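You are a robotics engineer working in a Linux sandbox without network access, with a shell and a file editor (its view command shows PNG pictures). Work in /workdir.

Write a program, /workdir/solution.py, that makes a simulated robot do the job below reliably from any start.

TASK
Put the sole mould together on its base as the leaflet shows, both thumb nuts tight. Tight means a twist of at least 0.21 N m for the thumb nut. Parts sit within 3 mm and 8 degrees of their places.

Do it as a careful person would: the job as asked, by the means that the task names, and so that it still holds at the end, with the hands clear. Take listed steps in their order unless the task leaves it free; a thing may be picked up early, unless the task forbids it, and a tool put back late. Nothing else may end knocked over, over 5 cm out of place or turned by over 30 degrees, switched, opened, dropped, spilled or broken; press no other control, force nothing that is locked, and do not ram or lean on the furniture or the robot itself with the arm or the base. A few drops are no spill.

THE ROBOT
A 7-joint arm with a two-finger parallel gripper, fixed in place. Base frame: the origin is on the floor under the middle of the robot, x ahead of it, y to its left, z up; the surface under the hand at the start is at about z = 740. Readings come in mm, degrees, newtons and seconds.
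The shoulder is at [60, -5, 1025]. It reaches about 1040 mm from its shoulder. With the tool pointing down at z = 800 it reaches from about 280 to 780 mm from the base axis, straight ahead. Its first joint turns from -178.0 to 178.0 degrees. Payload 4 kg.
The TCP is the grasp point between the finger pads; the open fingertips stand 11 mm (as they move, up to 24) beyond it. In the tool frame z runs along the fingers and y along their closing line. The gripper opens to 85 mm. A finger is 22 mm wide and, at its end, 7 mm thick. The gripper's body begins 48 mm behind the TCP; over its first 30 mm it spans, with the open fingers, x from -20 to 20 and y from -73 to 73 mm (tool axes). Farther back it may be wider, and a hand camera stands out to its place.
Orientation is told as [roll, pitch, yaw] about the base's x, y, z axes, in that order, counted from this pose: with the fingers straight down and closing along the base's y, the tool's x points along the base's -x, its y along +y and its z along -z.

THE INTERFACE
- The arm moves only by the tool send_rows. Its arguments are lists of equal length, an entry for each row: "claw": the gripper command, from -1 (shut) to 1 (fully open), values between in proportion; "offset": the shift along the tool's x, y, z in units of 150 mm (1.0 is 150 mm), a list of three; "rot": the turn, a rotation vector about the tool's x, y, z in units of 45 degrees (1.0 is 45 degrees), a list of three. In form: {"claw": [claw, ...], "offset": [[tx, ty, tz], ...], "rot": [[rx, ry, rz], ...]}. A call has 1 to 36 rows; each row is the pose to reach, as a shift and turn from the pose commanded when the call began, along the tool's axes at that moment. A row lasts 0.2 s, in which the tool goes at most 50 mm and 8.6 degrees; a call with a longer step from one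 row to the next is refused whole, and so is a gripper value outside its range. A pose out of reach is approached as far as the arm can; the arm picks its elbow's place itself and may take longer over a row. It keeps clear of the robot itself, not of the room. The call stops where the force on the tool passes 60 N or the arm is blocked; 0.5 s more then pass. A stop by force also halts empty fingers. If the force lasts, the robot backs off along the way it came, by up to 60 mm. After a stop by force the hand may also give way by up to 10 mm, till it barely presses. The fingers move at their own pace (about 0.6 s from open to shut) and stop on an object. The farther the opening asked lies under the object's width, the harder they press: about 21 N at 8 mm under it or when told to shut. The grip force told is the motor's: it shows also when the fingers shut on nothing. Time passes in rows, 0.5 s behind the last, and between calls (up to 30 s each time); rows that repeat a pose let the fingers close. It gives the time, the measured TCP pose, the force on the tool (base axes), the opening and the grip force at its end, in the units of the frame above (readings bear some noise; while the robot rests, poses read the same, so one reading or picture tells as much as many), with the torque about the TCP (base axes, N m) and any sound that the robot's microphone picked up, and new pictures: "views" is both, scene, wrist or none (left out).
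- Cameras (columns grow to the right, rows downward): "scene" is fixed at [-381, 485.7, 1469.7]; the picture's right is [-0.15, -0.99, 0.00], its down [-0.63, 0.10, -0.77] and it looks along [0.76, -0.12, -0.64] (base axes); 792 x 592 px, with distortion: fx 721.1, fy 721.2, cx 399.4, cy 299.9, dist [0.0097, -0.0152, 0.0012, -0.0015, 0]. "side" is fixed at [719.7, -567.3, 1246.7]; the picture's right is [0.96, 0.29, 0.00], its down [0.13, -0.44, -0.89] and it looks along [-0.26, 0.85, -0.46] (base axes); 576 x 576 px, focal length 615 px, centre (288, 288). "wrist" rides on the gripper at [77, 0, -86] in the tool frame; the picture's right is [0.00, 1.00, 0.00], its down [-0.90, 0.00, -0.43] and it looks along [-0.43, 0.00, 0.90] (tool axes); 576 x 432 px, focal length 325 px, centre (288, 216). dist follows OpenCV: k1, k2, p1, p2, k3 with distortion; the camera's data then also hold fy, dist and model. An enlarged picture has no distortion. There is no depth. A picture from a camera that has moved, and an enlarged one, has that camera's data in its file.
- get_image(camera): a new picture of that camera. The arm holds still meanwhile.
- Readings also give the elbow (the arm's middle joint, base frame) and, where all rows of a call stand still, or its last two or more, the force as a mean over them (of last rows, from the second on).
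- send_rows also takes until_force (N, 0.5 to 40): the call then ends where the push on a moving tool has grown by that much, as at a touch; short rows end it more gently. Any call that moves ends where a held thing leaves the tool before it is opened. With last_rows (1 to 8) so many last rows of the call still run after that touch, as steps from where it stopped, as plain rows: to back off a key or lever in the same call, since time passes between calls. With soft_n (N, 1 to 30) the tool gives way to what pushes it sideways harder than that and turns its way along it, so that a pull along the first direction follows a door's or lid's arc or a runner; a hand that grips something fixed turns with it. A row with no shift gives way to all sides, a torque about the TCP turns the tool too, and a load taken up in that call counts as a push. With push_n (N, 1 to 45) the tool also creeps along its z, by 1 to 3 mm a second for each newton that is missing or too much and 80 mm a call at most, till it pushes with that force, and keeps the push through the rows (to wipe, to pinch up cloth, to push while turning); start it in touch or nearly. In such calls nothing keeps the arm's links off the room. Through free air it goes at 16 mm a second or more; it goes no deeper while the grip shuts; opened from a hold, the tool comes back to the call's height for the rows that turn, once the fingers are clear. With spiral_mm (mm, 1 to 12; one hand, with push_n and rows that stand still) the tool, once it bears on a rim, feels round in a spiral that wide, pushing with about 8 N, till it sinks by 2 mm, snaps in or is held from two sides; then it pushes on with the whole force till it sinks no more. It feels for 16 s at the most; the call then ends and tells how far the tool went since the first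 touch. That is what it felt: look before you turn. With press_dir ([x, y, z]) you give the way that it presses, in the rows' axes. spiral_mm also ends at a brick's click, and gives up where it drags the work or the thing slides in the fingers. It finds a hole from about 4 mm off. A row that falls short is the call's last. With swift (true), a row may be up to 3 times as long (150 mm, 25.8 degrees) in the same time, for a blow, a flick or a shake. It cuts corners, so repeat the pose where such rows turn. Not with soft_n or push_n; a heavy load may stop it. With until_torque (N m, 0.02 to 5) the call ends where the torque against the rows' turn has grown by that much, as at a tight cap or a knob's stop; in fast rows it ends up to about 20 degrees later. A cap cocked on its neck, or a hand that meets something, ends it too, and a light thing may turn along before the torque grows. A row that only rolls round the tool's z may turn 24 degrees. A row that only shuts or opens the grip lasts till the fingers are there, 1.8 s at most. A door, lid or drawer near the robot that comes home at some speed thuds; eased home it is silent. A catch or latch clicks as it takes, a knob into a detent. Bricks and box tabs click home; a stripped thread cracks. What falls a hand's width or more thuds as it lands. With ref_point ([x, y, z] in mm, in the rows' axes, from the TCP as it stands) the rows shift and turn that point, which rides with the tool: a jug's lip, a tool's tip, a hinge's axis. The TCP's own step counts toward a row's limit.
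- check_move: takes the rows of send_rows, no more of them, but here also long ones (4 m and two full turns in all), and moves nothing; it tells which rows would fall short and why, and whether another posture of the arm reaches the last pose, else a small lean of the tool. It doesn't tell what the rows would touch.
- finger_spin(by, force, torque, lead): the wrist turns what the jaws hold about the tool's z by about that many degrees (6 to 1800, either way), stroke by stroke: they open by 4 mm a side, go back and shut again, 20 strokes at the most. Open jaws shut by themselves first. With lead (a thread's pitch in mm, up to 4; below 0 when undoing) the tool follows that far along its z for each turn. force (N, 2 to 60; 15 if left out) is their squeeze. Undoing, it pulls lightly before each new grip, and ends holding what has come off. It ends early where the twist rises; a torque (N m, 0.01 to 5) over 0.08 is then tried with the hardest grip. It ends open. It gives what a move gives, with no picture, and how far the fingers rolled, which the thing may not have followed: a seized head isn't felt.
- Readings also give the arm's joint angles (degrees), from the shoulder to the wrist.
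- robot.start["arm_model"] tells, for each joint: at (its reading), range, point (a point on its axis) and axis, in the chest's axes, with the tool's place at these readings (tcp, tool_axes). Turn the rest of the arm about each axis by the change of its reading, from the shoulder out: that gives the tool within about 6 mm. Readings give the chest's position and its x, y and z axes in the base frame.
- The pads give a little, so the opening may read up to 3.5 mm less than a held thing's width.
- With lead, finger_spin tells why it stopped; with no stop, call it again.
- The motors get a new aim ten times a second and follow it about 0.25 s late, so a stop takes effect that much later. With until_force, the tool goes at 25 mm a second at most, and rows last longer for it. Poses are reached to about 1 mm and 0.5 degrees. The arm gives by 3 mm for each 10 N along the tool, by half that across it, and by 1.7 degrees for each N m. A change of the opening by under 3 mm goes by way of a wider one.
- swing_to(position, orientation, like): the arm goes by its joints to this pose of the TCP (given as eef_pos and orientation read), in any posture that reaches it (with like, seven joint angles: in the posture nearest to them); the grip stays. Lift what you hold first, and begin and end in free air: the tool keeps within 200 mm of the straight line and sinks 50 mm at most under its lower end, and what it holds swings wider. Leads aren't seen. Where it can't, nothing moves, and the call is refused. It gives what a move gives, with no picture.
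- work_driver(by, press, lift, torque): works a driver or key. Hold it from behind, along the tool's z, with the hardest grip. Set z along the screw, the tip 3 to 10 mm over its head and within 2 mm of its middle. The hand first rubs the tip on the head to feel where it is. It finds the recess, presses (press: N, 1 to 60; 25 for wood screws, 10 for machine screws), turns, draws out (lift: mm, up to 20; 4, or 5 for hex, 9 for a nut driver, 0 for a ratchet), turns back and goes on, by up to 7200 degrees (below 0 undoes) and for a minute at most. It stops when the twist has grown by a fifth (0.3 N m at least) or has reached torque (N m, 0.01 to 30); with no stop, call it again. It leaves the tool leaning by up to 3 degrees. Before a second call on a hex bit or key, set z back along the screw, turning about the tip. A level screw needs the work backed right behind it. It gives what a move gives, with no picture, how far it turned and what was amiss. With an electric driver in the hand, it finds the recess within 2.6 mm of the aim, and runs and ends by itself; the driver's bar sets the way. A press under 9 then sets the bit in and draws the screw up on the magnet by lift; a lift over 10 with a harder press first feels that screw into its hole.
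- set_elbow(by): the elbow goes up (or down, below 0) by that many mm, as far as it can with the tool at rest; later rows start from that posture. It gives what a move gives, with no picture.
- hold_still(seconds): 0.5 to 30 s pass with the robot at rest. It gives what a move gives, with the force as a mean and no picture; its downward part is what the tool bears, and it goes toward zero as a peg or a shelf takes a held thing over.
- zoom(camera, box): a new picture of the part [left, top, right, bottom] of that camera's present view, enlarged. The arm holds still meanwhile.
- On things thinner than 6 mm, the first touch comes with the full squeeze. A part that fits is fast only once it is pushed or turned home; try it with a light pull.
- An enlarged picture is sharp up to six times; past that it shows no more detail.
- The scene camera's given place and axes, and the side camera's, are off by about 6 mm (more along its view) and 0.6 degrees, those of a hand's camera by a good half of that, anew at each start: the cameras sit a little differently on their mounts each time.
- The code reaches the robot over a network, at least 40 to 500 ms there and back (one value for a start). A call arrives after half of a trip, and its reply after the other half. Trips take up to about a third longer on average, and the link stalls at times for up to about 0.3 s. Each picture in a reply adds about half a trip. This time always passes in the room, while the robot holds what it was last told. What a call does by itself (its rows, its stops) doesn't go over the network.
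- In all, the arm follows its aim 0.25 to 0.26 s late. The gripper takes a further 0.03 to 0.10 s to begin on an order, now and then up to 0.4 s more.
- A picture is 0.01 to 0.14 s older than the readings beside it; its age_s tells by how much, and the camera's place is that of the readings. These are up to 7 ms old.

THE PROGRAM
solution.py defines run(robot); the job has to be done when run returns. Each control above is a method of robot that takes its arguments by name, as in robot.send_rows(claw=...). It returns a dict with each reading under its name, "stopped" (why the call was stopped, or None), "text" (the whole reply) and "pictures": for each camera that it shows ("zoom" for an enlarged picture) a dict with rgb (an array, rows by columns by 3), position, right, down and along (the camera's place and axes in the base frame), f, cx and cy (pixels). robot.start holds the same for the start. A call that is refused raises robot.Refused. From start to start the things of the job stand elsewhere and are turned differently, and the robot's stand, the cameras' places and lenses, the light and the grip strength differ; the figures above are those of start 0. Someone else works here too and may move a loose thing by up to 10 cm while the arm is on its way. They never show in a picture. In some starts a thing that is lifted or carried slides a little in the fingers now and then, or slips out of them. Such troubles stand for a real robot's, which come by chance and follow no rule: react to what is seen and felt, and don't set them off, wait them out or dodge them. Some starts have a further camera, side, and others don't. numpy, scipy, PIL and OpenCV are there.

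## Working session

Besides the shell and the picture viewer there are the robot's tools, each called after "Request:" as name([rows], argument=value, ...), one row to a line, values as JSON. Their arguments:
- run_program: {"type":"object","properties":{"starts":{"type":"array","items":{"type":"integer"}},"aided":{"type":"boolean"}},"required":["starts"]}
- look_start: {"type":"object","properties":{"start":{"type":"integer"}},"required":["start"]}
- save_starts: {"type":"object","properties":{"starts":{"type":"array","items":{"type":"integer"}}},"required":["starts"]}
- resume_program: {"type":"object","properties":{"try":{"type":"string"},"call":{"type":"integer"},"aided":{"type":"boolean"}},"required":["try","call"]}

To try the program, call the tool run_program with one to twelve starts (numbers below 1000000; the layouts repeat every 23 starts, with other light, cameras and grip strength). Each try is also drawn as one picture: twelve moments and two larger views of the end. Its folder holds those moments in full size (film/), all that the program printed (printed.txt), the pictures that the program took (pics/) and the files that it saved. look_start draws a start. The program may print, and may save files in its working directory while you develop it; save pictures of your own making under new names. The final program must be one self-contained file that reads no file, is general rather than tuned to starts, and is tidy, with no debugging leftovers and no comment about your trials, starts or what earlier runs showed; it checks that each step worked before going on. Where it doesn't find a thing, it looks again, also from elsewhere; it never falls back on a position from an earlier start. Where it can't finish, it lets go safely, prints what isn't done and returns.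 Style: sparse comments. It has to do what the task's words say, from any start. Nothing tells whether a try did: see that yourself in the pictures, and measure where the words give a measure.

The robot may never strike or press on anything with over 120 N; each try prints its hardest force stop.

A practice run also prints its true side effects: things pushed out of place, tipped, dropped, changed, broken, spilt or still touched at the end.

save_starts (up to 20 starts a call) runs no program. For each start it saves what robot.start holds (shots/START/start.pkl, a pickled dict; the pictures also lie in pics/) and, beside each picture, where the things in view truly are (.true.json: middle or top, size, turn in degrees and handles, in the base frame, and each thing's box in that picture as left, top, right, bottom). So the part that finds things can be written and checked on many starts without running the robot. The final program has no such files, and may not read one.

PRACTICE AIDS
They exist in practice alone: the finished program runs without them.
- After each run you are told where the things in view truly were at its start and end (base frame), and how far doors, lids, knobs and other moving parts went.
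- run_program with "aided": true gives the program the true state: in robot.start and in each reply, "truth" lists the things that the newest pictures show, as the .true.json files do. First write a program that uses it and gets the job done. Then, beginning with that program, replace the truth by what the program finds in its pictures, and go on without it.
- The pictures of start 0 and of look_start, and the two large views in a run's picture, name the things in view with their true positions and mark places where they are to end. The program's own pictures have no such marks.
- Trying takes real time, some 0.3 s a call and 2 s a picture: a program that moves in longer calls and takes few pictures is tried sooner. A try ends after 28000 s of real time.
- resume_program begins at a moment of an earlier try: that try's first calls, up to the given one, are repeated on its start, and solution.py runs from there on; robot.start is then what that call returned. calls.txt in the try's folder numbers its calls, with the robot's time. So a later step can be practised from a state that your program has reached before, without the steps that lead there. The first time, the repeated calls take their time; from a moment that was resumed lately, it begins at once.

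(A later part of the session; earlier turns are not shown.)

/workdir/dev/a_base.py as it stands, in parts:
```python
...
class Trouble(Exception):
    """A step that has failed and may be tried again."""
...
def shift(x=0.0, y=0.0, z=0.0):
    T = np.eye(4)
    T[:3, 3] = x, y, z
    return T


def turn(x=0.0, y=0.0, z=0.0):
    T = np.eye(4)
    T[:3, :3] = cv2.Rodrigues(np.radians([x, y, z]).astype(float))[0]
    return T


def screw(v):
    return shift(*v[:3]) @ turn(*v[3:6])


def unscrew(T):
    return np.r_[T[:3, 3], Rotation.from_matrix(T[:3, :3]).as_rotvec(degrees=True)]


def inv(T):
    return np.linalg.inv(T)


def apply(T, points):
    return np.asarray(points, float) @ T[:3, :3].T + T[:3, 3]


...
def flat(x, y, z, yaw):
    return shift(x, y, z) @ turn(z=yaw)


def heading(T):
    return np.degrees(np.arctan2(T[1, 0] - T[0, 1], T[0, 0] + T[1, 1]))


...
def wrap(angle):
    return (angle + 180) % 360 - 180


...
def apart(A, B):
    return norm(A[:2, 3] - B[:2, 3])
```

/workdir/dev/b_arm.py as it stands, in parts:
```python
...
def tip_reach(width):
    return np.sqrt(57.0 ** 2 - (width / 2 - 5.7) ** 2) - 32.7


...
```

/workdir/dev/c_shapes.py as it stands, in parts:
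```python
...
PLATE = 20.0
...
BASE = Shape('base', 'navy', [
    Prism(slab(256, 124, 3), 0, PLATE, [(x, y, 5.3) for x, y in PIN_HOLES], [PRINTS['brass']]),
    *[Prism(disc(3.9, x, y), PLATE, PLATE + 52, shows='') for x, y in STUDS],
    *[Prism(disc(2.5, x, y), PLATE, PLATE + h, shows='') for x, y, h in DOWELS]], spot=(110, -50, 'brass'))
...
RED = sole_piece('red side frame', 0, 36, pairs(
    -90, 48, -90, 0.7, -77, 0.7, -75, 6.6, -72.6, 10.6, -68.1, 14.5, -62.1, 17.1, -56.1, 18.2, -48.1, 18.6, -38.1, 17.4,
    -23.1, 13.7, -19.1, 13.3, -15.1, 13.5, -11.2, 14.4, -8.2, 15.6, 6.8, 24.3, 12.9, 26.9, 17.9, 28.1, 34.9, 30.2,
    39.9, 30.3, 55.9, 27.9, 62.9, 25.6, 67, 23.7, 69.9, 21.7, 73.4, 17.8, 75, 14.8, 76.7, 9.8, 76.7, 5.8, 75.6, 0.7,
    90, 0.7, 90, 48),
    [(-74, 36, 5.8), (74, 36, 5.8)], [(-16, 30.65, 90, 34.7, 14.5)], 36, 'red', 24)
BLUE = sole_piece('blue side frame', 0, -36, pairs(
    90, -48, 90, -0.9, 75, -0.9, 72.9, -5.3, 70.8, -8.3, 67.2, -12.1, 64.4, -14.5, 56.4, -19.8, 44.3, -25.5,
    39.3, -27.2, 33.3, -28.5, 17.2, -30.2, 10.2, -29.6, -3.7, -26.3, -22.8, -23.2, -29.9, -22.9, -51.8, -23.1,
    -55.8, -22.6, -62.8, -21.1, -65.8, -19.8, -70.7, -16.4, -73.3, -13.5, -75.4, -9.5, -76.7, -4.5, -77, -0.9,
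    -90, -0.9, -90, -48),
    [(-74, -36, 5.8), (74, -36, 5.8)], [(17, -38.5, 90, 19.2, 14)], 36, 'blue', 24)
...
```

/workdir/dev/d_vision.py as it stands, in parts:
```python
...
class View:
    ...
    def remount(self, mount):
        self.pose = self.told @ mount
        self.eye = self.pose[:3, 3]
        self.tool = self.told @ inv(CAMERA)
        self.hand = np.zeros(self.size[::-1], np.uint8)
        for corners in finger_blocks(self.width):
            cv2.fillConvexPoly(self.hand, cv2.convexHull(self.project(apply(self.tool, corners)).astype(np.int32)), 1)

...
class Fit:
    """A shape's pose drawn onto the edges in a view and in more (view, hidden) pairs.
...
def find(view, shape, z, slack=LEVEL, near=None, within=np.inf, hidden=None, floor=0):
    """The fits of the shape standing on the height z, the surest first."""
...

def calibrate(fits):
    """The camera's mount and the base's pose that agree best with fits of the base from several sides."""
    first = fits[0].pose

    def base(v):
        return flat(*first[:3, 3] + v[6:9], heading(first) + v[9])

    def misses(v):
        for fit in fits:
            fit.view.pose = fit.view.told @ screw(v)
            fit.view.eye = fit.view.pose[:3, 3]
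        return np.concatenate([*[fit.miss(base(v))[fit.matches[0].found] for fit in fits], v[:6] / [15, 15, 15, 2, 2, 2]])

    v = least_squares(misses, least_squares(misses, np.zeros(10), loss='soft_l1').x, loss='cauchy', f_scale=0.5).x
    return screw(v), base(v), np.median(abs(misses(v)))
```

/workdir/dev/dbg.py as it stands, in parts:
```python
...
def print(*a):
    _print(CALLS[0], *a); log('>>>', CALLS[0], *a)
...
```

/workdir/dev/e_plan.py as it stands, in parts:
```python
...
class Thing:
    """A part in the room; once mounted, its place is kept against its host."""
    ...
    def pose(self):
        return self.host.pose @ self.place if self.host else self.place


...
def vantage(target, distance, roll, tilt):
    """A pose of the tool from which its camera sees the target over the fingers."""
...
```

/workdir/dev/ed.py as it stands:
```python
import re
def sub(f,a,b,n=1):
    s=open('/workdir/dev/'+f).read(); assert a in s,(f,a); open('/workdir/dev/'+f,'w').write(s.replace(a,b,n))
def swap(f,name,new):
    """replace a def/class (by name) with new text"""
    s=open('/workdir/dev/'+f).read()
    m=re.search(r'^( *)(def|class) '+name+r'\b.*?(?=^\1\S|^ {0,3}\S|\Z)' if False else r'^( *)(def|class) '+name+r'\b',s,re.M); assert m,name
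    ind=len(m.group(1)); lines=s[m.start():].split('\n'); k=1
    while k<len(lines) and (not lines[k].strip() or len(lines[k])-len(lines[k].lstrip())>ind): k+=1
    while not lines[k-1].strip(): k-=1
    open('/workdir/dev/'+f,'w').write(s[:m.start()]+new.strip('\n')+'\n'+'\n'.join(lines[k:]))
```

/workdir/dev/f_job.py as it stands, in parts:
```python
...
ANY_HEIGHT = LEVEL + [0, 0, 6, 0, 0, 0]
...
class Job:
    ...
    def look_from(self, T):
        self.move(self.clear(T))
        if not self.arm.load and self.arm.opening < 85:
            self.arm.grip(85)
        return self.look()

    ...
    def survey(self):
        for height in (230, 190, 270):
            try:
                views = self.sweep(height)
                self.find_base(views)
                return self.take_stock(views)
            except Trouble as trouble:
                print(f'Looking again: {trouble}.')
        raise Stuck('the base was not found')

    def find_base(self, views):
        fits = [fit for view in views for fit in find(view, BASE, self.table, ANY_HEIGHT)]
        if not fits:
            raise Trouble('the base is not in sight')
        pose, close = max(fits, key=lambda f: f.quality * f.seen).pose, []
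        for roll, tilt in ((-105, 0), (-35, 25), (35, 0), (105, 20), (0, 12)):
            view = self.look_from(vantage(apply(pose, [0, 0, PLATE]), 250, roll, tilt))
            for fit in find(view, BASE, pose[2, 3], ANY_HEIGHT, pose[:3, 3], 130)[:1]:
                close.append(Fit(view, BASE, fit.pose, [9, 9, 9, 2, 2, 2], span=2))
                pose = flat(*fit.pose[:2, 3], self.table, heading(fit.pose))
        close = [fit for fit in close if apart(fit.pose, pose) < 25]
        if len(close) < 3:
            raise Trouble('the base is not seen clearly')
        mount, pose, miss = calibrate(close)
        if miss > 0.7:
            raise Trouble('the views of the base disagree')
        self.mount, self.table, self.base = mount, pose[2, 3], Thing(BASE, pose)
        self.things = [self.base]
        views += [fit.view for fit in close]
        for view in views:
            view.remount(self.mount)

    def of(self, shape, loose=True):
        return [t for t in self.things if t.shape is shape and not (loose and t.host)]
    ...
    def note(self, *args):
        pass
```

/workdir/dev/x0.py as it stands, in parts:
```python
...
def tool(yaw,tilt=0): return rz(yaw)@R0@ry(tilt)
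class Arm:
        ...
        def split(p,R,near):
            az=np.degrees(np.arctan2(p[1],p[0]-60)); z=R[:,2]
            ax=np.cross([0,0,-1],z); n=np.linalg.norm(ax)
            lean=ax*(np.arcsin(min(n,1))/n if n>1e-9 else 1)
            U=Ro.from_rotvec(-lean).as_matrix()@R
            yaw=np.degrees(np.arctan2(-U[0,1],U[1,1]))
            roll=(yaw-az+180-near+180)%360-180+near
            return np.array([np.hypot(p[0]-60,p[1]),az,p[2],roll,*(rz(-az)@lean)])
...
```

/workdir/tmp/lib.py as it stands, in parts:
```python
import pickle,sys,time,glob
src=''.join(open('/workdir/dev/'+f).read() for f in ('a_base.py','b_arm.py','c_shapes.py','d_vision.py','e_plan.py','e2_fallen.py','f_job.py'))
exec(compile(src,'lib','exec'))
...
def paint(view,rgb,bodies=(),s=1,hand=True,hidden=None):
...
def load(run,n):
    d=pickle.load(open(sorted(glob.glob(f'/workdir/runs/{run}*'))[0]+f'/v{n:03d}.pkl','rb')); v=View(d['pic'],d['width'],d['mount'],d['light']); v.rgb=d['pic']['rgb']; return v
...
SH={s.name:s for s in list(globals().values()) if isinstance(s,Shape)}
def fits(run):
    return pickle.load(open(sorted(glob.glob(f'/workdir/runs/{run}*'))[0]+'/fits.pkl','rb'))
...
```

```bash
cd /workdir/tmp; cat > z4.py <<'E'
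from lib import *
import json
D=pickle.load(open('cal.pkl','rb'))
def miss(p,mount,B):
    P=p['told']@mount; l=(apply(B,p['pts'])-P[:3,3])@P[:3,:3]
    return ((p['c']+p['f']*l[:,:2]/l[:,2:]-p['marks'])*p['nrm']).sum(1)
def base(first,v): return flat(*first[:3,3]+v[6:9],heading(first)+v[9])
def old(ps,prior=(15,15,15,2,2,2)):
    first=ps[0]['pose']
    f=lambda v:np.concatenate([*[miss(p,screw(v),base(first,v)) for p in ps],v[:6]/prior])
    v=least_squares(f,least_squares(f,np.zeros(10),loss='soft_l1').x,loss='cauchy',f_scale=.5).x
    return screw(v),base(first,v)
for d in D:
    for p in d['sweep']+d['close']+d['later']:
        T=inv(p['eye'])@p['pose']
        r=least_squares(lambda v:miss({**p,'told':np.eye(4)},np.eye(4),T@screw(v)),np.zeros(6),loss='cauchy',f_scale=.5)
        p['rel']=T@screw(r.x)   # base in the camera
def new(ps,s=(.4,.4,.6,.2,.2,.1),prior=(4,4,5,.35,.35,.35)):
    first=ps[0]['pose']; mid=shift(z=20)
    f=lambda v:np.concatenate([*[unscrew(inv(base(first,v)@mid)@p['told']@screw(v)@p['rel']@mid)/s for p in ps],v[:6]/prior])
    v=least_squares(f,np.zeros(10),loss='soft_l1',f_scale=2).x
    return screw(v),base(first,v)
def dev(ps,M,B): return np.array([unscrew(inv(B@shift(z=20))@p['told']@M@p['rel']@shift(z=20)) for p in ps])
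if __name__=='__main__':
  allv={k:[] for k in ('sweep','close','later')}
  for d in D:
    if len(d['later'])<9: continue
    M,B=new(d['sweep']+d['close']+d['later']); d['ref']=M,B
    s=int(d['run'].split('start')[1]); t=json.load(open(f'/workdir/shots/{s}/pics/000_scene.true.json'))['things'][0]
    print(d['run'],unscrew(M),'B',B[:3,3]-t['centre']+[0,0,36],round(wrap(heading(B)-t['yaw']),2))
    for k in allv: allv[k].append(dev(d[k],M,B))
  for k in allv: a=np.vstack(allv[k]); print(k,len(a),'mean',a.mean(0),'sd',a.std(0),'mad',1.48*np.median(abs(a),0))
  for name,fn in (('as run',lambda d:(d['mount'],d['base'])),('old',lambda d:old(d['close'])),('old+sweep',lambda d:old(d['close']+d['sweep'])),('new',lambda d:new(d['close'])),('new+sweep',lambda d:new(d['close']+d['sweep']))):
    E=[];S=[]
    for d in D:
        if 'ref' in d:
            M,B=fn(d); E.append(np.r_[unscrew(inv(d['ref'][0])@M),unscrew(inv(d['ref'][1])@B)[[0,1,2,5]]]); S.append(dev(d['later'],M,B)[:,:2].std(0).max())
    print(name,'rms',np.sqrt((np.array(E)**2).mean(0)),'max',abs(np.array(E)).max(0),'scatter',np.mean(S).round(2),np.max(S).round(2))
E
OMP_NUM_THREADS=1 timeout 570 python3 z4.py
```

```text
018_start1 [ 1.13  1.15 -5.95  0.25  0.32 -0.09] B [1.05 0.68 0.03] 0.44
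018_start19 [ 0.44  3.53 -2.57  0.    0.35  0.11] B [-0.89  0.68 -0.17] 0.33
018_start4 [-0.41 -3.05 -6.37  0.03  0.15 -0.54] B [ 0.31 -0.41 -0.19] 0.22
021_start0 [ 1.5  -0.03  4.95  0.06  0.16  0.18] B [ 0.59 -1.63 -0.21] -0.05
021_start1 [ 1.34  1.08 -6.17  0.22  0.27 -0.07] B [1.09 0.65 0.24] 0.41
021_start10 [-0.58 -2.85 -0.84 -0.07 -0.06  0.56] B [-0.01  0.04  0.13] -0.41
021_start11 [-2.37  1.36 -0.92 -0.26 -0.18  0.2 ] B [-0.3   1.08  0.39] -0.23
021_start12 [-0.85 -0.83 -9.21 -0.19 -0.34 -0.06] B [ 0.27 -0.11  0.36] 0.15
021_start13 [ 1.32  1.98 -0.07  0.18 -0.42  0.18] B [ 0.17  1.11 -0.54] -0.18
021_start3 [-0.95  0.12  5.22 -0.31  0.09  0.19] B [-1.28  1.14  0.55] -0.37
021_start5 [ 2.34  0.35 -1.53  0.18 -0.25 -0.01] B [ 0.02 -1.32  0.08] 0.16
021_start6 [ 0.17 -3.63  1.19 -0.12  0.14 -0.17] B [-0.08  0.92  0.11] 0.48
021_start7 [ 3.38  1.44 -1.58  0.08 -0.01  0.21] B [1.05 0.12 0.15] -0.01
021_start8 [ 0.09 -1.5  -2.34 -0.15 -0.06  0.08] B [0.78 0.76 0.27] -0.33
021_start9 [-2.16  1.21  2.26  0.03  0.07 -0.43] B [0.58 0.09 0.25] -0.39
026_start12 [-0.65 -0.48 -9.12 -0.13 -0.37 -0.08] B [ 0.25 -0.14  0.23] 0.15
026_start7 [ 3.32  1.32 -1.4   0.06  0.    0.23] B [ 1.05  0.13 -0.06] -0.03
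027_start0 [ 1.5  -0.08  5.42  0.06  0.16  0.16] B [ 0.66 -1.57 -0.6 ] -0.04
027_start10 [-0.78 -2.96 -0.7  -0.08 -0.01  0.52] B [-0.07  0.03 -0.04] -0.34
027_start12 [-0.88 -0.65 -9.16 -0.17 -0.33 -0.05] B [ 0.25 -0.06  0.33] 0.13
027_start2 [0.67 3.27 0.54 0.43 0.21 0.35] B [-0.76  0.52 -0.31] -0.23
sweep 47 mean [ 0.01  0.05 -0.05 -0.   -0.06  0.02] sd [0.17 0.32 0.8  0.4  0.24 0.1 ] mad [0.17 0.26 0.61 0.26 0.16 0.04]
close 94 mean [-0.02 -0.03  0.11 -0.06 -0.05  0.  ] sd [0.18 0.15 0.18 0.15 0.12 0.03] mad [0.15 0.15 0.19 0.18 0.13 0.03]
later 327 mean [ 0.    0.   -0.03 -0.03 -0.03 -0.  ] sd [0.14 0.18 0.26 0.2  0.11 0.04] mad [0.14 0.16 0.18 0.18 0.11 0.03]
as run rms [0.65 0.48 0.59 0.08 0.18 0.56 0.38 0.31 0.6  0.58] max [1.54 0.9  1.2  0.15 0.4  1.43 1.3  0.83 1.31 1.47] scatter 0.48 1.16
old rms [0.65 0.48 0.59 0.07 0.18 0.55 0.1  0.08 0.6  0.57] max [1.51 0.9  1.2  0.15 0.4  1.43 0.25 0.18 1.28 1.47] scatter 0.48 1.16
old+sweep rms [0.46 0.59 0.35 0.11 0.1  0.07 0.09 0.08 0.37 0.07] max [1.25 1.11 0.69 0.21 0.26 0.2  0.19 0.17 0.78 0.22] scatter 0.23 0.35
new rms [0.42 0.3  0.53 0.06 0.08 0.21 0.08 0.09 0.54 0.21] max [1.03 0.63 1.15 0.13 0.19 0.43 0.16 0.18 1.13 0.42] scatter 0.29 0.51
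new+sweep rms [0.42 0.35 0.22 0.07 0.08 0.08 0.08 0.07 0.27 0.08] max [1.06 0.77 0.49 0.14 0.21 0.27 0.17 0.17 0.62 0.28] scatter 0.23 0.37
```

```bash
cd /workdir/runs; grep -h -B1 " slid " 0[12]*/log.txt | grep -v '^--' | cut -c1-150 | head -70; grep -h " held .*frame\| held .* lid" 0[12]*/log.txt | cut -c1-140 | sort -k4,4 -k7,7 | head -70
```

```text
 95 held    v26 ball insert q0.65 s0.75 [-0.4  0.1  0.7 -0.4 -2.2  2.1] F [ 0.5 -0.6 -0.4] [-1. -2. -1.] w 54.5
 95 slid    v26 ball insert q1.00 s0.74 [  2.    0.2   2.9   1.3 -19.4   0.7]
215 held    v48 guide pin q0.50 s0.70 [-0.9 -0.  -0.1  0.6 -0.2 -0. ] F [ 0.   0.1 -1.1] [-5. -2.  1.] w 9.9
215 slid    v48 guide pin q1.00 s0.78 [ -0.7  -6.5  -5.5 -13.4  -1.1   0.1]
241 held    v52 guide pin q0.25 s0.70 [ 0.4  0.8  0.1 -0.4  0.2 -0. ] F [-0.4  0.6 -0.1] [ 2. -1.  4.] w 9.6
241 slid    v52 guide pin q1.00 s0.70 [ 1.5 -9.5 -5.1 -7.1 -1.1  0.2]
152 held    v39 guide pin q0.53 s0.74 [-0.1  0.4 -0.2  0.7  0.9 -0. ] F [-0.4  1.2 -0.6] [-2. -1.  2.] w 9.9
152 slid    v39 guide pin q0.94 s0.78 [ -0.2  -6.4  -5.2 -13.4   0.8  -0.1]
170 held    v42 guide pin q0.67 s0.65 [ 0.7  1.9  0.   1.8 -0.1 -0. ] F [-0.4  0.2 -0.1] [ 1. -3. -1.] w 9.6
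170 slid    v42 guide pin q0.87 s0.65 [-0.2 12.3  0.  13.   0.7  0.1]
196 held    v46 guide pin q0.69 s0.70 [ 0.2  2.  -0.   2.2 -0.3 -0. ] F [ 0.4 -0.1 -0.2] [-4.  2. -1.] w 10.1
196 slid    v46 guide pin q0.88 s0.70 [ 0.1 11.5 -0.1 12.5 -0.1 -0. ]
152 held    v37 guide pin q0.71 s0.74 [-0.5  0.9 -0.2  0.5  0.2  0. ] F [-0.1  0.5  0.7] [ 3.  3. -1.] w 10.1
152 slid    v37 guide pin q0.89 s0.78 [-0.2 -2.6 -3.  -6.3 -1.1  0. ]
170 held    v40 guide pin q0.71 s0.74 [ 0.   0.8 -0.1  0.6 -0.7  0. ] F [ 0.5 -0.3 -0.2] [2. 2. 1.] w 10.3
170 slid    v40 guide pin q1.00 s0.78 [  0.   -6.9  -2.2 -12.   -0.5   0.1]
210 held    v47 blue side frame q0.50 s0.70 [ 1.4  0.1 -0.2  0.9 -0.9 -0.1] F [ 0.5  0.2 -4.6] [-2.  6. -2.] w 19.4
210 slid    v47 blue side frame q0.90 s0.72 [-0.4  0.5  1.   1.3 -3.5  0.2]
227 held    v49 blue side frame q0.27 s0.76 [-0.2  0.   0.  -0.3 -1.1 -0.5] F [-0.2 -0.6 -2.6] [-3. -3.  3.] w 19.8
227 slid    v49 blue side frame q0.99 s0.76 [ 0.7  0.1 -0.5 -0.3 -4.  -0. ]
262 held    v56 blue side frame q0.66 s0.71 [-0.4  0.8  1.2  1.7 -1.6  0.2] F [ 0.9 -0.7 -3.1] [0. 9. 0.] w 19.6
262 slid    v56 blue side frame q0.94 s0.78 [ 0.7  0.  -0.9  0.4 -3.6  0.4]
271 held    v57 blue side frame q0.61 s0.74 [ 0.3  0.9  2.3  1.4 -1.4 -0.5] F [ 0.2 -0.8 -3.8] [-2. -6.  2.] w 19.6
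271 slid    v57 blue side frame q0.98 s0.76 [ 1.2  0.3  0.6  0.4 -3.  -0.3]
138 held    v33 size plug q0.55 u0.74 s0.57 [-0.4 -0.9 -0.3  0.   0.9  0. ] F [-0.5 -0.1  0.6] [-3.  0.  1.] w 11.7
138 slid    v33 size plug q0.91 u0.94 s0.63 [-0.4  0.4 -2.8 -0.5  0.7  0. ]
138 slid    v33 size plug q1.00 u1.00 s0.63 [-0.4  1.6 -5.  -1.2  0.7  0. ]
250 held    v46 guide pin q0.56 u0.73 s0.82 [-0.1  2.1 -0.1  2.2  0.2 -0. ] F [-0.1  0.6 -0.9] [-5. -3. -1.] w 10.0
250 slid    v46 guide pin q0.79 u0.87 s0.86 [-0.2  2.6 -2.5  1.9  0.2 -0. ]
 91 held    v25 ball insert q0.20 u0.40 s0.76 [ 2.9  0.2  0.2  0.9 -2.5  0.3] F [-0.5  0.3  0.6] [ 0. -4.  1.] w 54.6
 91 slid    v25 ball insert q0.37 u0.57 s0.74 [-0.9  0.3 -1.1  0.9 17.3  1.2]
 91 slid    v25 ball insert q0.98 u0.90 s0.78 [-0.6  0.3 -4.3 -0.4 -2.7 -0.7]
 91 slid    v25 ball insert q1.00 u0.95 s0.78 [ 0.1  0.4 -5.   0.2 -3.6 -0.3]
182 held    v41 ball insert q0.23 u0.25 s0.74 [ 1.  -1.1 -0.1  0.5  0.3  4.2] F [-0.4  0.8  0.3] [ 1.  0. -1.] w 54.8
182 slid    v41 ball insert q0.34 u0.44 s0.76 [ 3.3  0.1 -0.8  0.8 -8.  -1.8]
182 slid    v41 ball insert q0.93 u0.85 s0.78 [ 1.6  0.2 -3.3 -0.1 -0.8 -0.9]
242 held    v53 blue side frame q0.35 u0.42 s0.63 [ 0.2  0.4 -1.7  2.1 -1.5 -0.6] F [ 0.5  0.3 -3.3] [-5. -2.  0.] w 19.5
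242 slid    v53 blue side frame q0.75 u0.75 s0.53 [-4.1  0.  -0.6  0.8  1.3 -0.9]
 43 held    v16 waist insert q0.06 u0.23 s0.78 [-0.3  1.2  0.2 -0.2 -0.3 -0.5] F [-0.3 -0.5 -0.5] [ 1. -1.  1.] w 36.0
 43 slid    v16 waist insert q0.60 u0.54 s0.82 [ 0.8  0.  -2.5  1.2 10.1 -0.6]
 43 slid    v16 waist insert q0.63 u0.70 s0.83 [ 2.9 -0.3 -2.   0.3  2.2 -0.9]
 43 slid    v16 waist insert q0.95 u0.96 s0.82 [ 2.7 -0.2 -2.2  0.7  4.3 -1. ]
 43 slid    v16 waist insert q0.95 u0.96 s0.81 [ 2.6 -0.2 -2.4  0.4  4.  -0.9]
 43 slid    v16 waist insert q0.95 u0.96 s0.82 [ 3.4 -0.3 -1.2  0.6  3.3 -0.9]
127 held    v32 ball insert q0.95 u0.79 s0.79 [ 0.6 -0.1 -0.4 -0.4 -1.  -0.1] F [-0.2 -0.1 -0.5] [-3. -1.  2.] w 54.9
127 slid    v32 ball insert q0.95 u0.96 s0.79 [-0.2 -0.1 -1.1 -0.7  1.9  0.1]
127 slid    v32 ball insert q0.95 u0.96 s0.79 [ 0.1 -0.1 -1.3 -0.6  0.5  0. ]
227 held    v49 blue side frame q0.27 s0.76 [-0.2  0.   0.  -0.3 -1.1 -0.5] F [-0.2 -0.6 -2.6] [-3. -3.  3.] w 19.8
242 held    v53 blue side frame q0.35 u0.42 s0.63 [ 0.2  0.4 -1.7  2.1 -1.5 -0.6] F [ 0.5  0.3 -3.3] [-5. -2.  0.] w 19.5
210 held    v47 blue side frame q0.50 s0.70 [ 1.4  0.1 -0.2  0.9 -0.9 -0.1] F [ 0.5  0.2 -4.6] [-2.  6. -2.] w 19.4
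271 held    v57 blue side frame q0.61 s0.74 [ 0.3  0.9  2.3  1.4 -1.4 -0.5] F [ 0.2 -0.8 -3.8] [-2. -6.  2.] w 19.6
262 held    v56 blue side frame q0.66 s0.71 [-0.4  0.8  1.2  1.7 -1.6  0.2] F [ 0.9 -0.7 -3.1] [0. 9. 0.] w 19.6
304 held    v51 blue side frame q0.75 u0.77 s0.72 [ 0.1 -0.  -0.6  0.   0.3  0.2] F [ 0.3 -0.8 -4. ] [ 4. -7. -3.] w 19.4
249 held    v54 blue side frame q0.76 u0.85 s0.54 [-0.4 -0.5 -0.3  0.3  0.2  0.2] F [-0.2  0.4 -3.6] [-4.  0.  2.] w 19.8
250 held    v56 blue side frame q0.76 s0.73 [-0.1  0.8 -0.5  0.3  0.4 -0.1] F [-1.  -0.3 -3.2] [-4. -4.  0.] w 19.5
230 held    v46 blue side frame q0.80 u0.85 s0.64 [-0.2 -0.3 -0.   0.7  0.4  0.6] F [ 0.4  0.7 -3.7] [-2.  0.  3.] w 19.6
248 held    v53 blue side frame q0.81 u0.86 s0.65 [-0.  -0.3  0.2  0.5  0.5  0.2] F [-0.7 -1.3 -2.9] [-5.  0.  1.] w 20.2
214 held    v47 blue side frame q0.82 u0.78 s0.54 [-0.2  0.9 -0.3  0.3  0.1 -0.5] F [ 0.1 -0.4 -3.6] [-4. -5. -1.] w 19.8
595 held    v132 blue side frame q0.84 u0.87 s0.65 [-0.6 -0.3 -0.3  0.6  0.3  0.7] F [ 0.  -0.4 -2.7] [-1. -3.  0.] w 20.1
233 held    v44 blue side frame q0.86 u0.87 s0.65 [-0.4  0.  -0.5  0.5  0.2  0.1] F [ 0.  -0.2 -3.2] [-6. -4.  3.] w 19.8
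260 held    v54 blue side frame q0.88 u0.91 s0.61 [-0.   0.8 -0.3  0.4  0.2 -0.1] F [ 0.9 -0.4 -2.7] [-5.  0.  2.] w 20.0
215 held    v46 blue side frame q0.89 u0.90 s0.67 [-0.1 -0.4 -0.4  0.9  0.2  1. ] F [-0.2  0.3 -3. ] [-4.  7.  1.] w 19.7
330 held    v48 blue side frame q0.89 u0.90 s0.61 [-0.6  0.5  0.2  0.3  0.5  0.6] F [-0.5  0.3 -2.9] [-6. -6. -3.] w 20.1
222 held    v46 blue side frame q0.90 u0.91 s0.60 [-0.2 -0.1 -0.3  0.2  0.2  0.1] F [ 0.1 -0.4 -2.5] [-5. -2.  2.] w 19.6
209 held    v46 blue side frame q0.91 u0.90 s0.68 [-0.3  0.4 -0.5  0.7  0.3  0.1] F [ 0.1  0.2 -2.4] [0. 0. 1.] w 20.1
219 held    v46 blue side frame q0.91 u0.92 s0.60 [ 0.4  0.4  0.1 -0.   0.2  0.6] F [ 0.9 -0.1 -3.8] [-3. -5.  1.] w 19.5
246 held    v54 blue side frame q0.91 s0.66 [-0.9 -0.1 -0.3  0.9  0.2  0.9] F [ 0.9  0.1 -3.6] [-3.  8.  2.] w 19.8
248 held    v47 blue side frame q0.91 u0.93 s0.62 [-0.   0.5  0.2  0.2  0.3  0.9] F [-0.6  0.6 -2.7] [ 0. -2.  3.] w 19.5
259 held    v55 blue side frame q0.91 s0.64 [ 0.6 -0.   0.3  0.1 -0.   0.9] F [ 0.   0.6 -3.2] [-3. -6. -2.] w 20.0
289 held    v49 blue side frame q0.91 u0.93 s0.67 [-1.5  0.1 -0.3  0.1 -0.1  0.4] F [ 0.3  0.8 -3. ] [1. 6. 2.] w 19.8
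679 held    v192 blue side frame q0.91 u0.93 s0.54 [-0.3 -0.1  0.2  0.2  0.3  0.2] F [-0.2 -0.2 -4.2] [0. 5. 1.] w 19.2
194 held    v50 blue side frame q0.93 s0.54 [-0.   0.4 -0.2  0.2  0.2  0.1] F [-0.1 -1.2 -4.4] [ 4.  4. -2.] w 19.6
202 held    v46 blue side frame q0.93 s0.65 [-0.1 -1.  -0.4  0.8  0.3  0.9] F [ 0.3  0.8 -3.3] [-4.  6.  3.] w 20.0
223 held    v48 blue side frame q0.93 u0.94 s0.52 [ 0.1 -0.1  0.2  0.2  0.3 -0.4] F [-0.8  0.2 -3.9] [-1.  3.  0.] w 19.7
290 held    v62 blue side frame q0.93 s0.73 [-0.4 -0.9 -0.3  1.   0.2  1.2] F [ 0.7  0.4 -2.8] [-3.  7.  1.] w 20.0
361 held    v58 blue side frame q0.93 u0.94 s0.59 [ 0.5 -0.4 -0.3  0.2 -0.   1. ] F [-0.6 -0.7 -3.3] [ 8.  3. -2.] w 19.6
232 held    v53 blue side frame q0.94 u0.95 s0.53 [0.3 0.6 0.2 0.1 0.3 0.1] F [-0.3  0.1 -4.1] [ 0.  4. -5.] w 19.4
249 held    v48 blue side frame q0.94 u0.94 s0.53 [ 0.3 -1.3  0.3  0.5  0.4  0.5] F [-0.7  0.2 -3.3] [ 3.  2. -2.] w 20.1
222 held    v50 blue side frame q0.96 s0.68 [-0.7 -0.4  0.1 -0.1 -0.3  0.3] F [ 0.  -0.4 -3.2] [4. 5. 0.] w 20.1
254 held    v55 blue side frame q0.96 s0.71 [ 0.4  0.2  2.1  0.5 -3.2 -0.2] F [-0.5 -0.3 -3. ] [-2.  3. -3.] w 19.6
218 held    v48 blue side frame q0.97 s0.73 [ 0.9  0.1  0.7  0.3 -3.  -0.4] F [ 0.9 -0.6 -2.3] [-1.  5.  1.] w 20.0
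227 held    v56 lid q0.90 s0.48 [ 0.   0.2 -0.2 -0.   0.1  0.2] F [-0.6 -1.  -5.5] [ 1.  4. -1.] w 31.8
293 held    v66 lid q0.96 s0.68 [ 1.2 -0.3 -0.   0.2 -0.1 -0.4] F [ 1.   0.  -5.4] [ 0. -2.  1.] w 60.0
235 held    v60 lid q0.92 s0.48 [-0.  0. -0. -0.  0.  0.] F [ 0.2  0.5 -5.9] [1. 0. 1.] w 31.8
300 held    v56 lid q0.94 u0.96 s0.44 [ 0.1 -0.5 -0.5 -0.2 -0.5  0. ] F [-1.  -0.4 -4.3] [-3. -3.  1.] w 32.2
304 held    v58 lid q0.97 u0.98 s0.44 [-0.  -0.  -0.   0.1 -0.   0. ] F [ 0.4  0.3 -4.9] [ 0. -3. -1.] w 32.2
287 held    v60 lid q0.98 u0.98 s0.46 [-0.3  0.3 -1.1  0.4 -0.4 -0.3] F [ 0.4  0.1 -5.5] [ 2. -3.  2.] w 32.3
291 held    v62 lid q0.97 u0.98 s0.46 [ 0.  -0.  -0.1  0.  -0.1 -0. ] F [-1.2  0.  -5. ] [ 2. -1.  0.] w 32.3
259 held    v54 lid q0.85 u0.89 s0.48 [-0.   0.1 -0.2 -0.2  0.1 -0.2] F [-0.4 -1.2 -5.1] [2. 2. 1.] w 32.0
267 held    v58 lid q0.86 u0.90 s0.48 [-0. -0. -0.  0. -0. -0.] F [-0.2  0.8 -5.7] [ 1. -1.  0.] w 32.0
269 held    v59 lid q0.92 u0.92 s0.48 [-0.3 -0.1 -0.1 -0.1  0.1  0. ] F [ 0.2 -0.6 -6.5] [ 2. -2.  5.] w 31.9
277 held    v63 lid q0.91 u0.92 s0.48 [-0.  0. -0.  0.  0.  0.] F [-0.4 -1.2 -4.9] [0. 1. 6.] w 31.9
254 held    v53 lid q0.91 u0.94 s0.54 [ 0.3  0.3 -0.9 -0.5 -0.1  0. ] F [ 0.2  0.3 -5.6] [-3.  4. -1.] w 32.0
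262 held    v57 lid q0.93 u0.95 s0.54 [ 0.1 -0.  -0.1 -0.  -0.1  0. ] F [-0.1 -0.9 -5.2] [-6.  9.  0.] w 32.0
259 held    v54 lid q0.96 u0.97 s0.63 [ 0.9  0.1 -0.4 -0.2  0.1 -0.1] F [-0.4 -0.2 -6.5] [ 1. -3. -1.] w 60.0
400 held    v64 lid q1.00 u1.00 s0.64 [ 0.4 -0.2  0.7 -0.2 -0.1  0.2] F [ 0.3  0.2 -5.9] [-1.  2.  0.] w 60.2
715 held    v198 lid q1.00 u1.00 s0.64 [-0.4 -0.3 -0.1  0.  -0.   0. ] F [-0.1 -0.5 -5.7] [-5. -6. -1.] w 60.1
257 held    v55 lid q1.00 u1.00 s0.65 [ 0.4  0.7 -0.  -0.4 -0.1 -0.8] F [ 0.8 -0.5 -5. ] [-1.  0. -2.] w 60.1
354 held    v61 lid q1.00 u1.00 s0.67 [ 0.3 -0.5 -0.1 -0.   0.1 -0.1] F [ 0.1 -0.7 -5.1] [-4. -5. -5.] w 59.9
267 held    v52 lid q0.97 u0.98 s0.68 [ 0.2  0.1 -0.7  0.   0.1 -0.1] F [-0.6 -0.2 -6.4] [-3. -2. -1.] w 60.3
270 held    v50 lid q0.90 u0.92 s0.68 [-0.2 -0.   0.8 -0.3 -0.1 -0.3] F [-0.5  0.2 -5.8] [ 0. -4.  2.] w 60.1
281 held    v54 lid q0.90 u0.93 s0.68 [-0.   0.1 -0.2  0.1 -0.  -0. ] F [ 0.8  0.2 -6.1] [-3.  0. -1.] w 60.1
285 held    v59 lid q0.98 u0.98 s0.68 [ 0.1  0.2 -0.4  0.1  0.  -0.2] F [ 0.  -0.9 -5. ] [ 1. -4.  0.] w 60.0
644 held    v138 lid q0.91 u0.94 s0.68 [-0.   0.2 -0.8 -0.2 -0.  -0.1] F [ 0.5 -0.5 -5.7] [-5. -1. -1.] w 60.0
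654 held    v142 lid q0.94 u0.96 s0.68 [-0.   0.1 -0.2  0.  -0.  -0. ] F [-0.9 -1.5 -5.3] [-5.  1. -2.] w 60.0
259 held    v52 lid q0.97 u0.98 s0.70 [ 0.3  0.2  0.  -0.1 -0.1  0.1] F [-0.5 -0.5 -6. ] [-4.  2.  2.] w 60.3
268 held    v56 lid q1.00 u1.00 s0.70 [ 0.  -0.1 -0.1 -0.   0.   0. ] F [ 0.1  0.5 -5.3] [0. 2. 4.] w 60.3
366 held    v54 lid q0.96 u0.97 s0.71 [ 0.3  0.2 -0.4 -0.1  0.   0.1] F [ 0.5  0.3 -5.5] [-3.  2. -2.] w 60.1
208 held    v53 red side frame q0.87 s0.59 [ 0.3  0.1 -0.2  0.1 -0.3 -0. ] F [ 0.6  0.1 -3.7] [-2. -3.  1.] w 34.4
697 held    v195 red side frame q0.88 u0.91 s0.74 [ 0.5  0.  -0.5  0.2 -0.1  0. ] F [ 0.7  0.2 -3.3] [5. 0. 0.] w 34.7
250 held    v56 red side frame q0.89 u0.93 s0.59 [ 0.2 -0.4 -0.2 -0.  -0.3 -0. ] F [ 0.  -0.1 -2.8] [-2.  0.  5.] w 34.7
267 held    v56 red side frame q0.93 u0.92 s0.55 [ 0.1 -0.1  0.2  0.2 -0.4 -0.1] F [ 0.7  0.  -3.2] [ 2.  0. -4.] w 34.9
336 held    v58 red side frame q0.93 u0.92 s0.72 [ 0.  -0.2 -0.4  0.   0.3 -0. ] F [ 0.1 -0.5 -2.6] [-2.  5. -2.] w 34.6
251 held    v47 red side frame q0.95 u0.95 s0.72 [ 0.4  0.2  0.   0.1 -0.1 -0.1] F [ 0.  -0.1 -2.7] [-1.  4.  0.] w 34.7
267 held    v57 red side frame q0.95 u0.93 s0.55 [-0.3  0.2  0.7 -0.1 -0.2 -0.1] F [ 0.1  0.8 -3.9] [ 2.  3. -1.] w 34.9
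249 held    v49 red side frame q0.97 u0.95 s0.55 [ 0.7  0.4  0.5  0.1 -0.8 -0.2] F [ 0.4 -0.2 -2.7] [4. 0. 0.] w 34.9
381 held    v61 red side frame q0.97 u0.94 s0.63 [ 0.3  0.7 -0.1 -0.3  0.2 -0.1] F [-0.2 -0.8 -2.9] [-3. -2. -1.] w 34.6
```

```bash
cd /workdir/tmp; cat > z5.py <<'E'
from lib import *
f=[f for f in fits('027_start0') if f['n']==53 and f['what']=='held'][0]
v=load('027_start0',53); hold=inv(v.tool)@f['guess']; pads=shift(z=tip_reach(19.5)-6); R=[]
for x,z,a in product((0,-4,4),(0,2.5,5,8),(0,-6,6,-13,13)):
  for slack in ([2,2,.7,1.5,1.5,3],[3,2,3,1.5,5,3]):
    g=Fit(v,BLUE,v.tool@shift(x,0,z)@pads@turn(y=a)@inv(pads)@hold,slack)
    R.append((g.support,g.quality,x,z,a,slack[0],unscrew(inv(pads)@inv(v.tool)@g.pose@inv(hold)@pads),g))
R.sort(key=lambda r:-r[0])
for r in R[:14]: print(*[np.round(x,2) for x in r[:-1]])
cv2.imwrite('a.png',np.hstack([paint(v,v.rgb,[(BLUE,r[-1].pose)],1.5) for r in R[:2]]))
print(BLUE.middle,RED.middle)
E
OMP_NUM_THREADS=1 python3 z5.py
```

```text
0.83 0.93 -4 5 6 3 [-2.49  1.09  6.41 -0.49  6.44  0.5 ]
0.83 0.93 -4 8 6 2 [-2.49  1.09  6.53 -0.45  6.39  0.5 ]
0.82 0.93 -4 8 6 3 [-2.49  1.11  6.4  -0.71  6.44  0.51]
0.82 0.93 0 8 13 3 [-2.5   1.08  6.46 -0.14  6.44  0.49]
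0.82 0.93 -4 5 6 2 [-2.49  1.11  6.26 -0.71  6.5   0.51]
0.75 0.75 -4 0 0 2 [-3.71  0.53  1.05  0.82 -1.26  0.9 ]
0.71 0.71 -4 0 -13 3 [-3.57  0.08 -5.73 -0.65 -9.18  1.41]
0.71 0.71 -4 8 -13 3 [-3.88  0.7   2.91  0.66 -0.65  0.84]
0.7 0.67 -4 5 -6 3 [-3.98  0.56 -0.26 -1.37 -4.08  0.99]
0.7 0.67 -4 0 -6 3 [-3.93  0.48 -0.76 -0.91 -4.34  1.02]
0.69 0.67 -4 5 -13 3 [-4.    0.56 -0.28 -1.42 -4.27  1.02]
0.69 0.67 -4 2.5 -6 3 [-3.97  0.52 -0.53 -1.24 -4.34  1.03]
0.68 0.66 -4 8 -6 3 [-4.01  0.59 -0.04 -1.43 -4.06  0.98]
0.68 0.67 -4 0 -6 2 [-3.99  0.49 -0.6  -0.83 -4.5   1.06]
[ 0.21  4.19 12.  ] [-7.25 -4.83 12.  ]
```

View /workdir/tmp/a.png

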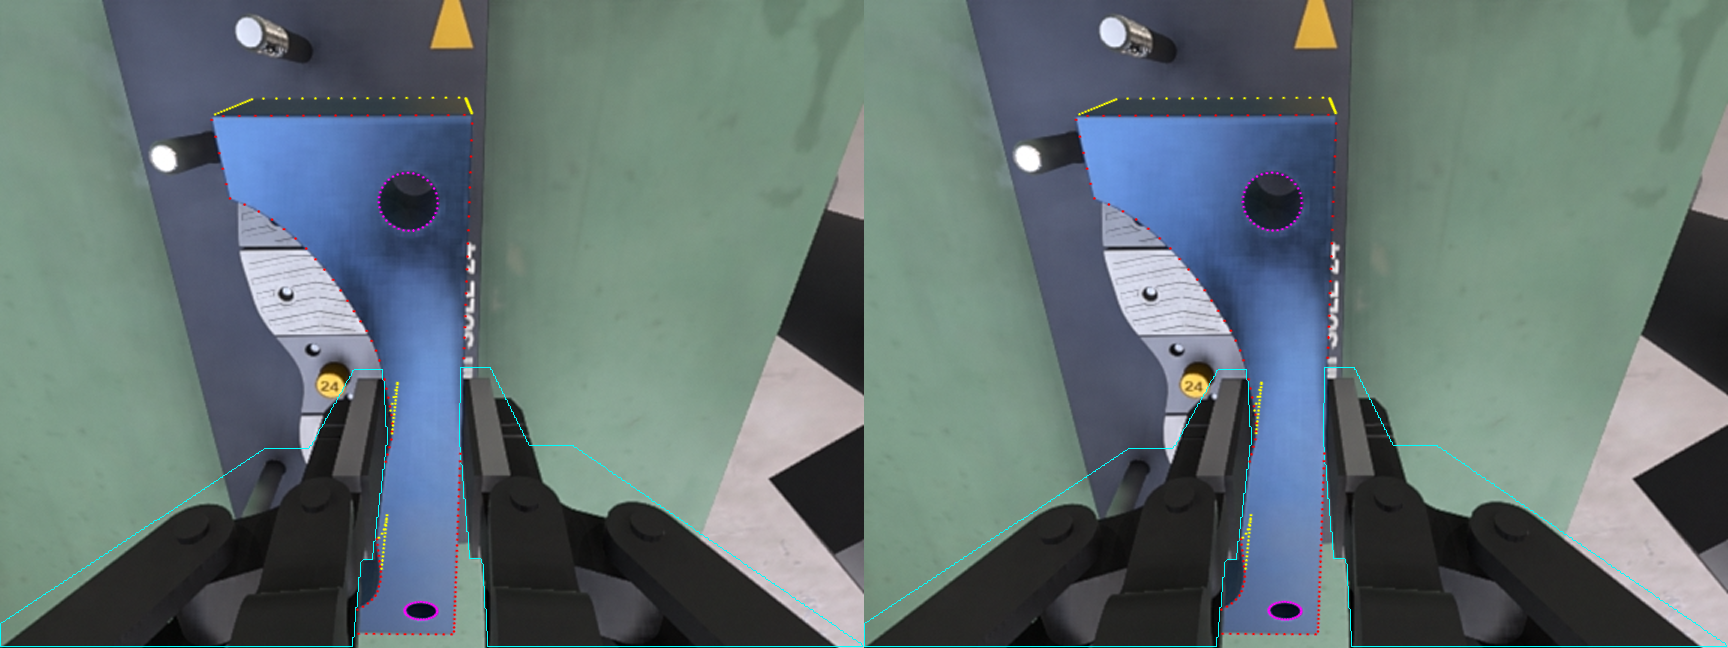

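```bash
cd /workdir/dev; mkdir -p old3; cp [a-g]_*.py e2_fallen.py old3/; cat > /tmp/x.py <<'E'
from ed import *
swap('d_vision.py','calibrate','''
def calibrate(fits):
    """The camera's mount and the base's pose that agree best with free fits of the base, and how much these disagree."""
    last, plate = fits[-1].pose, shift(z=PLATE)
    scatter, leeway = [0.4, 0.4, 0.6, 0.2, 0.2, 0.1], [4, 4, 5, 0.35, 0.35, 0.35]

    def base(v):
        return flat(*last[:3, 3] + v[6:9], heading(last) + v[9])

    def misses(v):
        seen = [fit.view.told @ screw(v) @ inv(fit.view.pose) @ fit.pose for fit in fits]
        return np.concatenate([*[unscrew(inv(base(v) @ plate) @ T @ plate) / scatter for T in seen], v[:6] / leeway])

    v = least_squares(misses, least_squares(misses, np.zeros(10), loss='soft_l1').x, loss='cauchy', f_scale=2).x
    return screw(v), base(v), np.median(abs(misses(v)))
''')
swap('f_job.py','find_base','''
    def find_base(self, views):
        fits = [fit for view in views for fit in find(view, BASE, self.table, ANY_HEIGHT)]
        if not fits:
            raise Trouble('the base is not in sight')
        pose = max(fits, key=lambda f: f.quality * f.seen).pose
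        for roll, tilt, aside in ((-105, 0, 0), (-35, 25, 45), (35, 0, -45), (105, 20, 0), (0, 12, -45), (0, 5, 45)):
            views.append(self.look_from(vantage(apply(pose, [0, 0, PLATE]), 250, roll, tilt) @ shift(y=aside)))
            for fit in find(views[-1], BASE, pose[2, 3], ANY_HEIGHT, pose[:3, 3], 130)[:1]:
                fits.append(fit)
                pose = flat(*fit.pose[:2, 3], self.table, heading(fit.pose))
        fits = [Fit(fit.view, BASE, fit.pose, [9, 9, 9, 2, 2, 2], span=2) for fit in fits if apart(fit.pose, pose) < 20]
        if len(fits) < 4:
            raise Trouble('the base is not seen clearly')
        mount, pose, miss = calibrate(fits)
        self.note('mount', len(fits), np.round(unscrew(mount), 2).tolist(), pose[:3, 3], round(heading(pose), 2), round(miss, 2))
        if miss > 1.5:
            raise Trouble('the views of the base disagree')
        self.mount, self.table, self.base = mount, pose[2, 3], Thing(BASE, pose)
        self.things = [self.base]
        for view in views:
            view.remount(self.mount)
''')
E
PYTHONPATH=. python3 /tmp/x.py; cd ../tmp; cat > z6.py <<'E'
from lib import *
import os
from multiprocessing import Pool
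def one(r):
    out=[]; F=fits(r)
    for f in F:
        if f['what']!='held' or 'load' not in f: continue
        try: v=load(r,f['n'])
        except Exception: continue
        shape=SH[f['shape']]; hold=inv(v.tool)@f['guess']; pads=shift(z=tip_reach(v.width)-6); slack=[2,2,.7,1.5,1.5,3]
        g=Fit(v,shape,v.tool@hold,slack); R=[(g.support,g.quality,0,0,0,unscrew(inv(pads)@inv(v.tool)@g.pose@inv(hold)@pads),1)]
        if min(g.support,g.quality)<.88:
            for x,z,a in product((0,-4,4),(0,2.5,5,8),(0,-6,6,-13,13)):
                g=Fit(v,shape,v.tool@shift(x,0,z)@pads@turn(y=a)@inv(pads)@hold,slack)
                R.append((g.support,g.quality,x,z,a,unscrew(inv(pads)@inv(v.tool)@g.pose@inv(hold)@pads),0))
        out.append((r,f['n'],f['shape'],R))
    return out
runs=[r.split('/')[-1] for r in sorted(glob.glob('/workdir/runs/02*')) if os.path.exists(r+'/fits.pkl') and r.split('/')[-1][:3] in ('021','025','026','027')]
with Pool(2) as p: D=sum(p.map(one,runs),[])
pickle.dump(D,open('held.pkl','wb')); print(len(D),sum(len(d[3])>1 for d in D))
E
OMP_NUM_THREADS=1 timeout 570 python3 z6.py
```

```text
395 123
```

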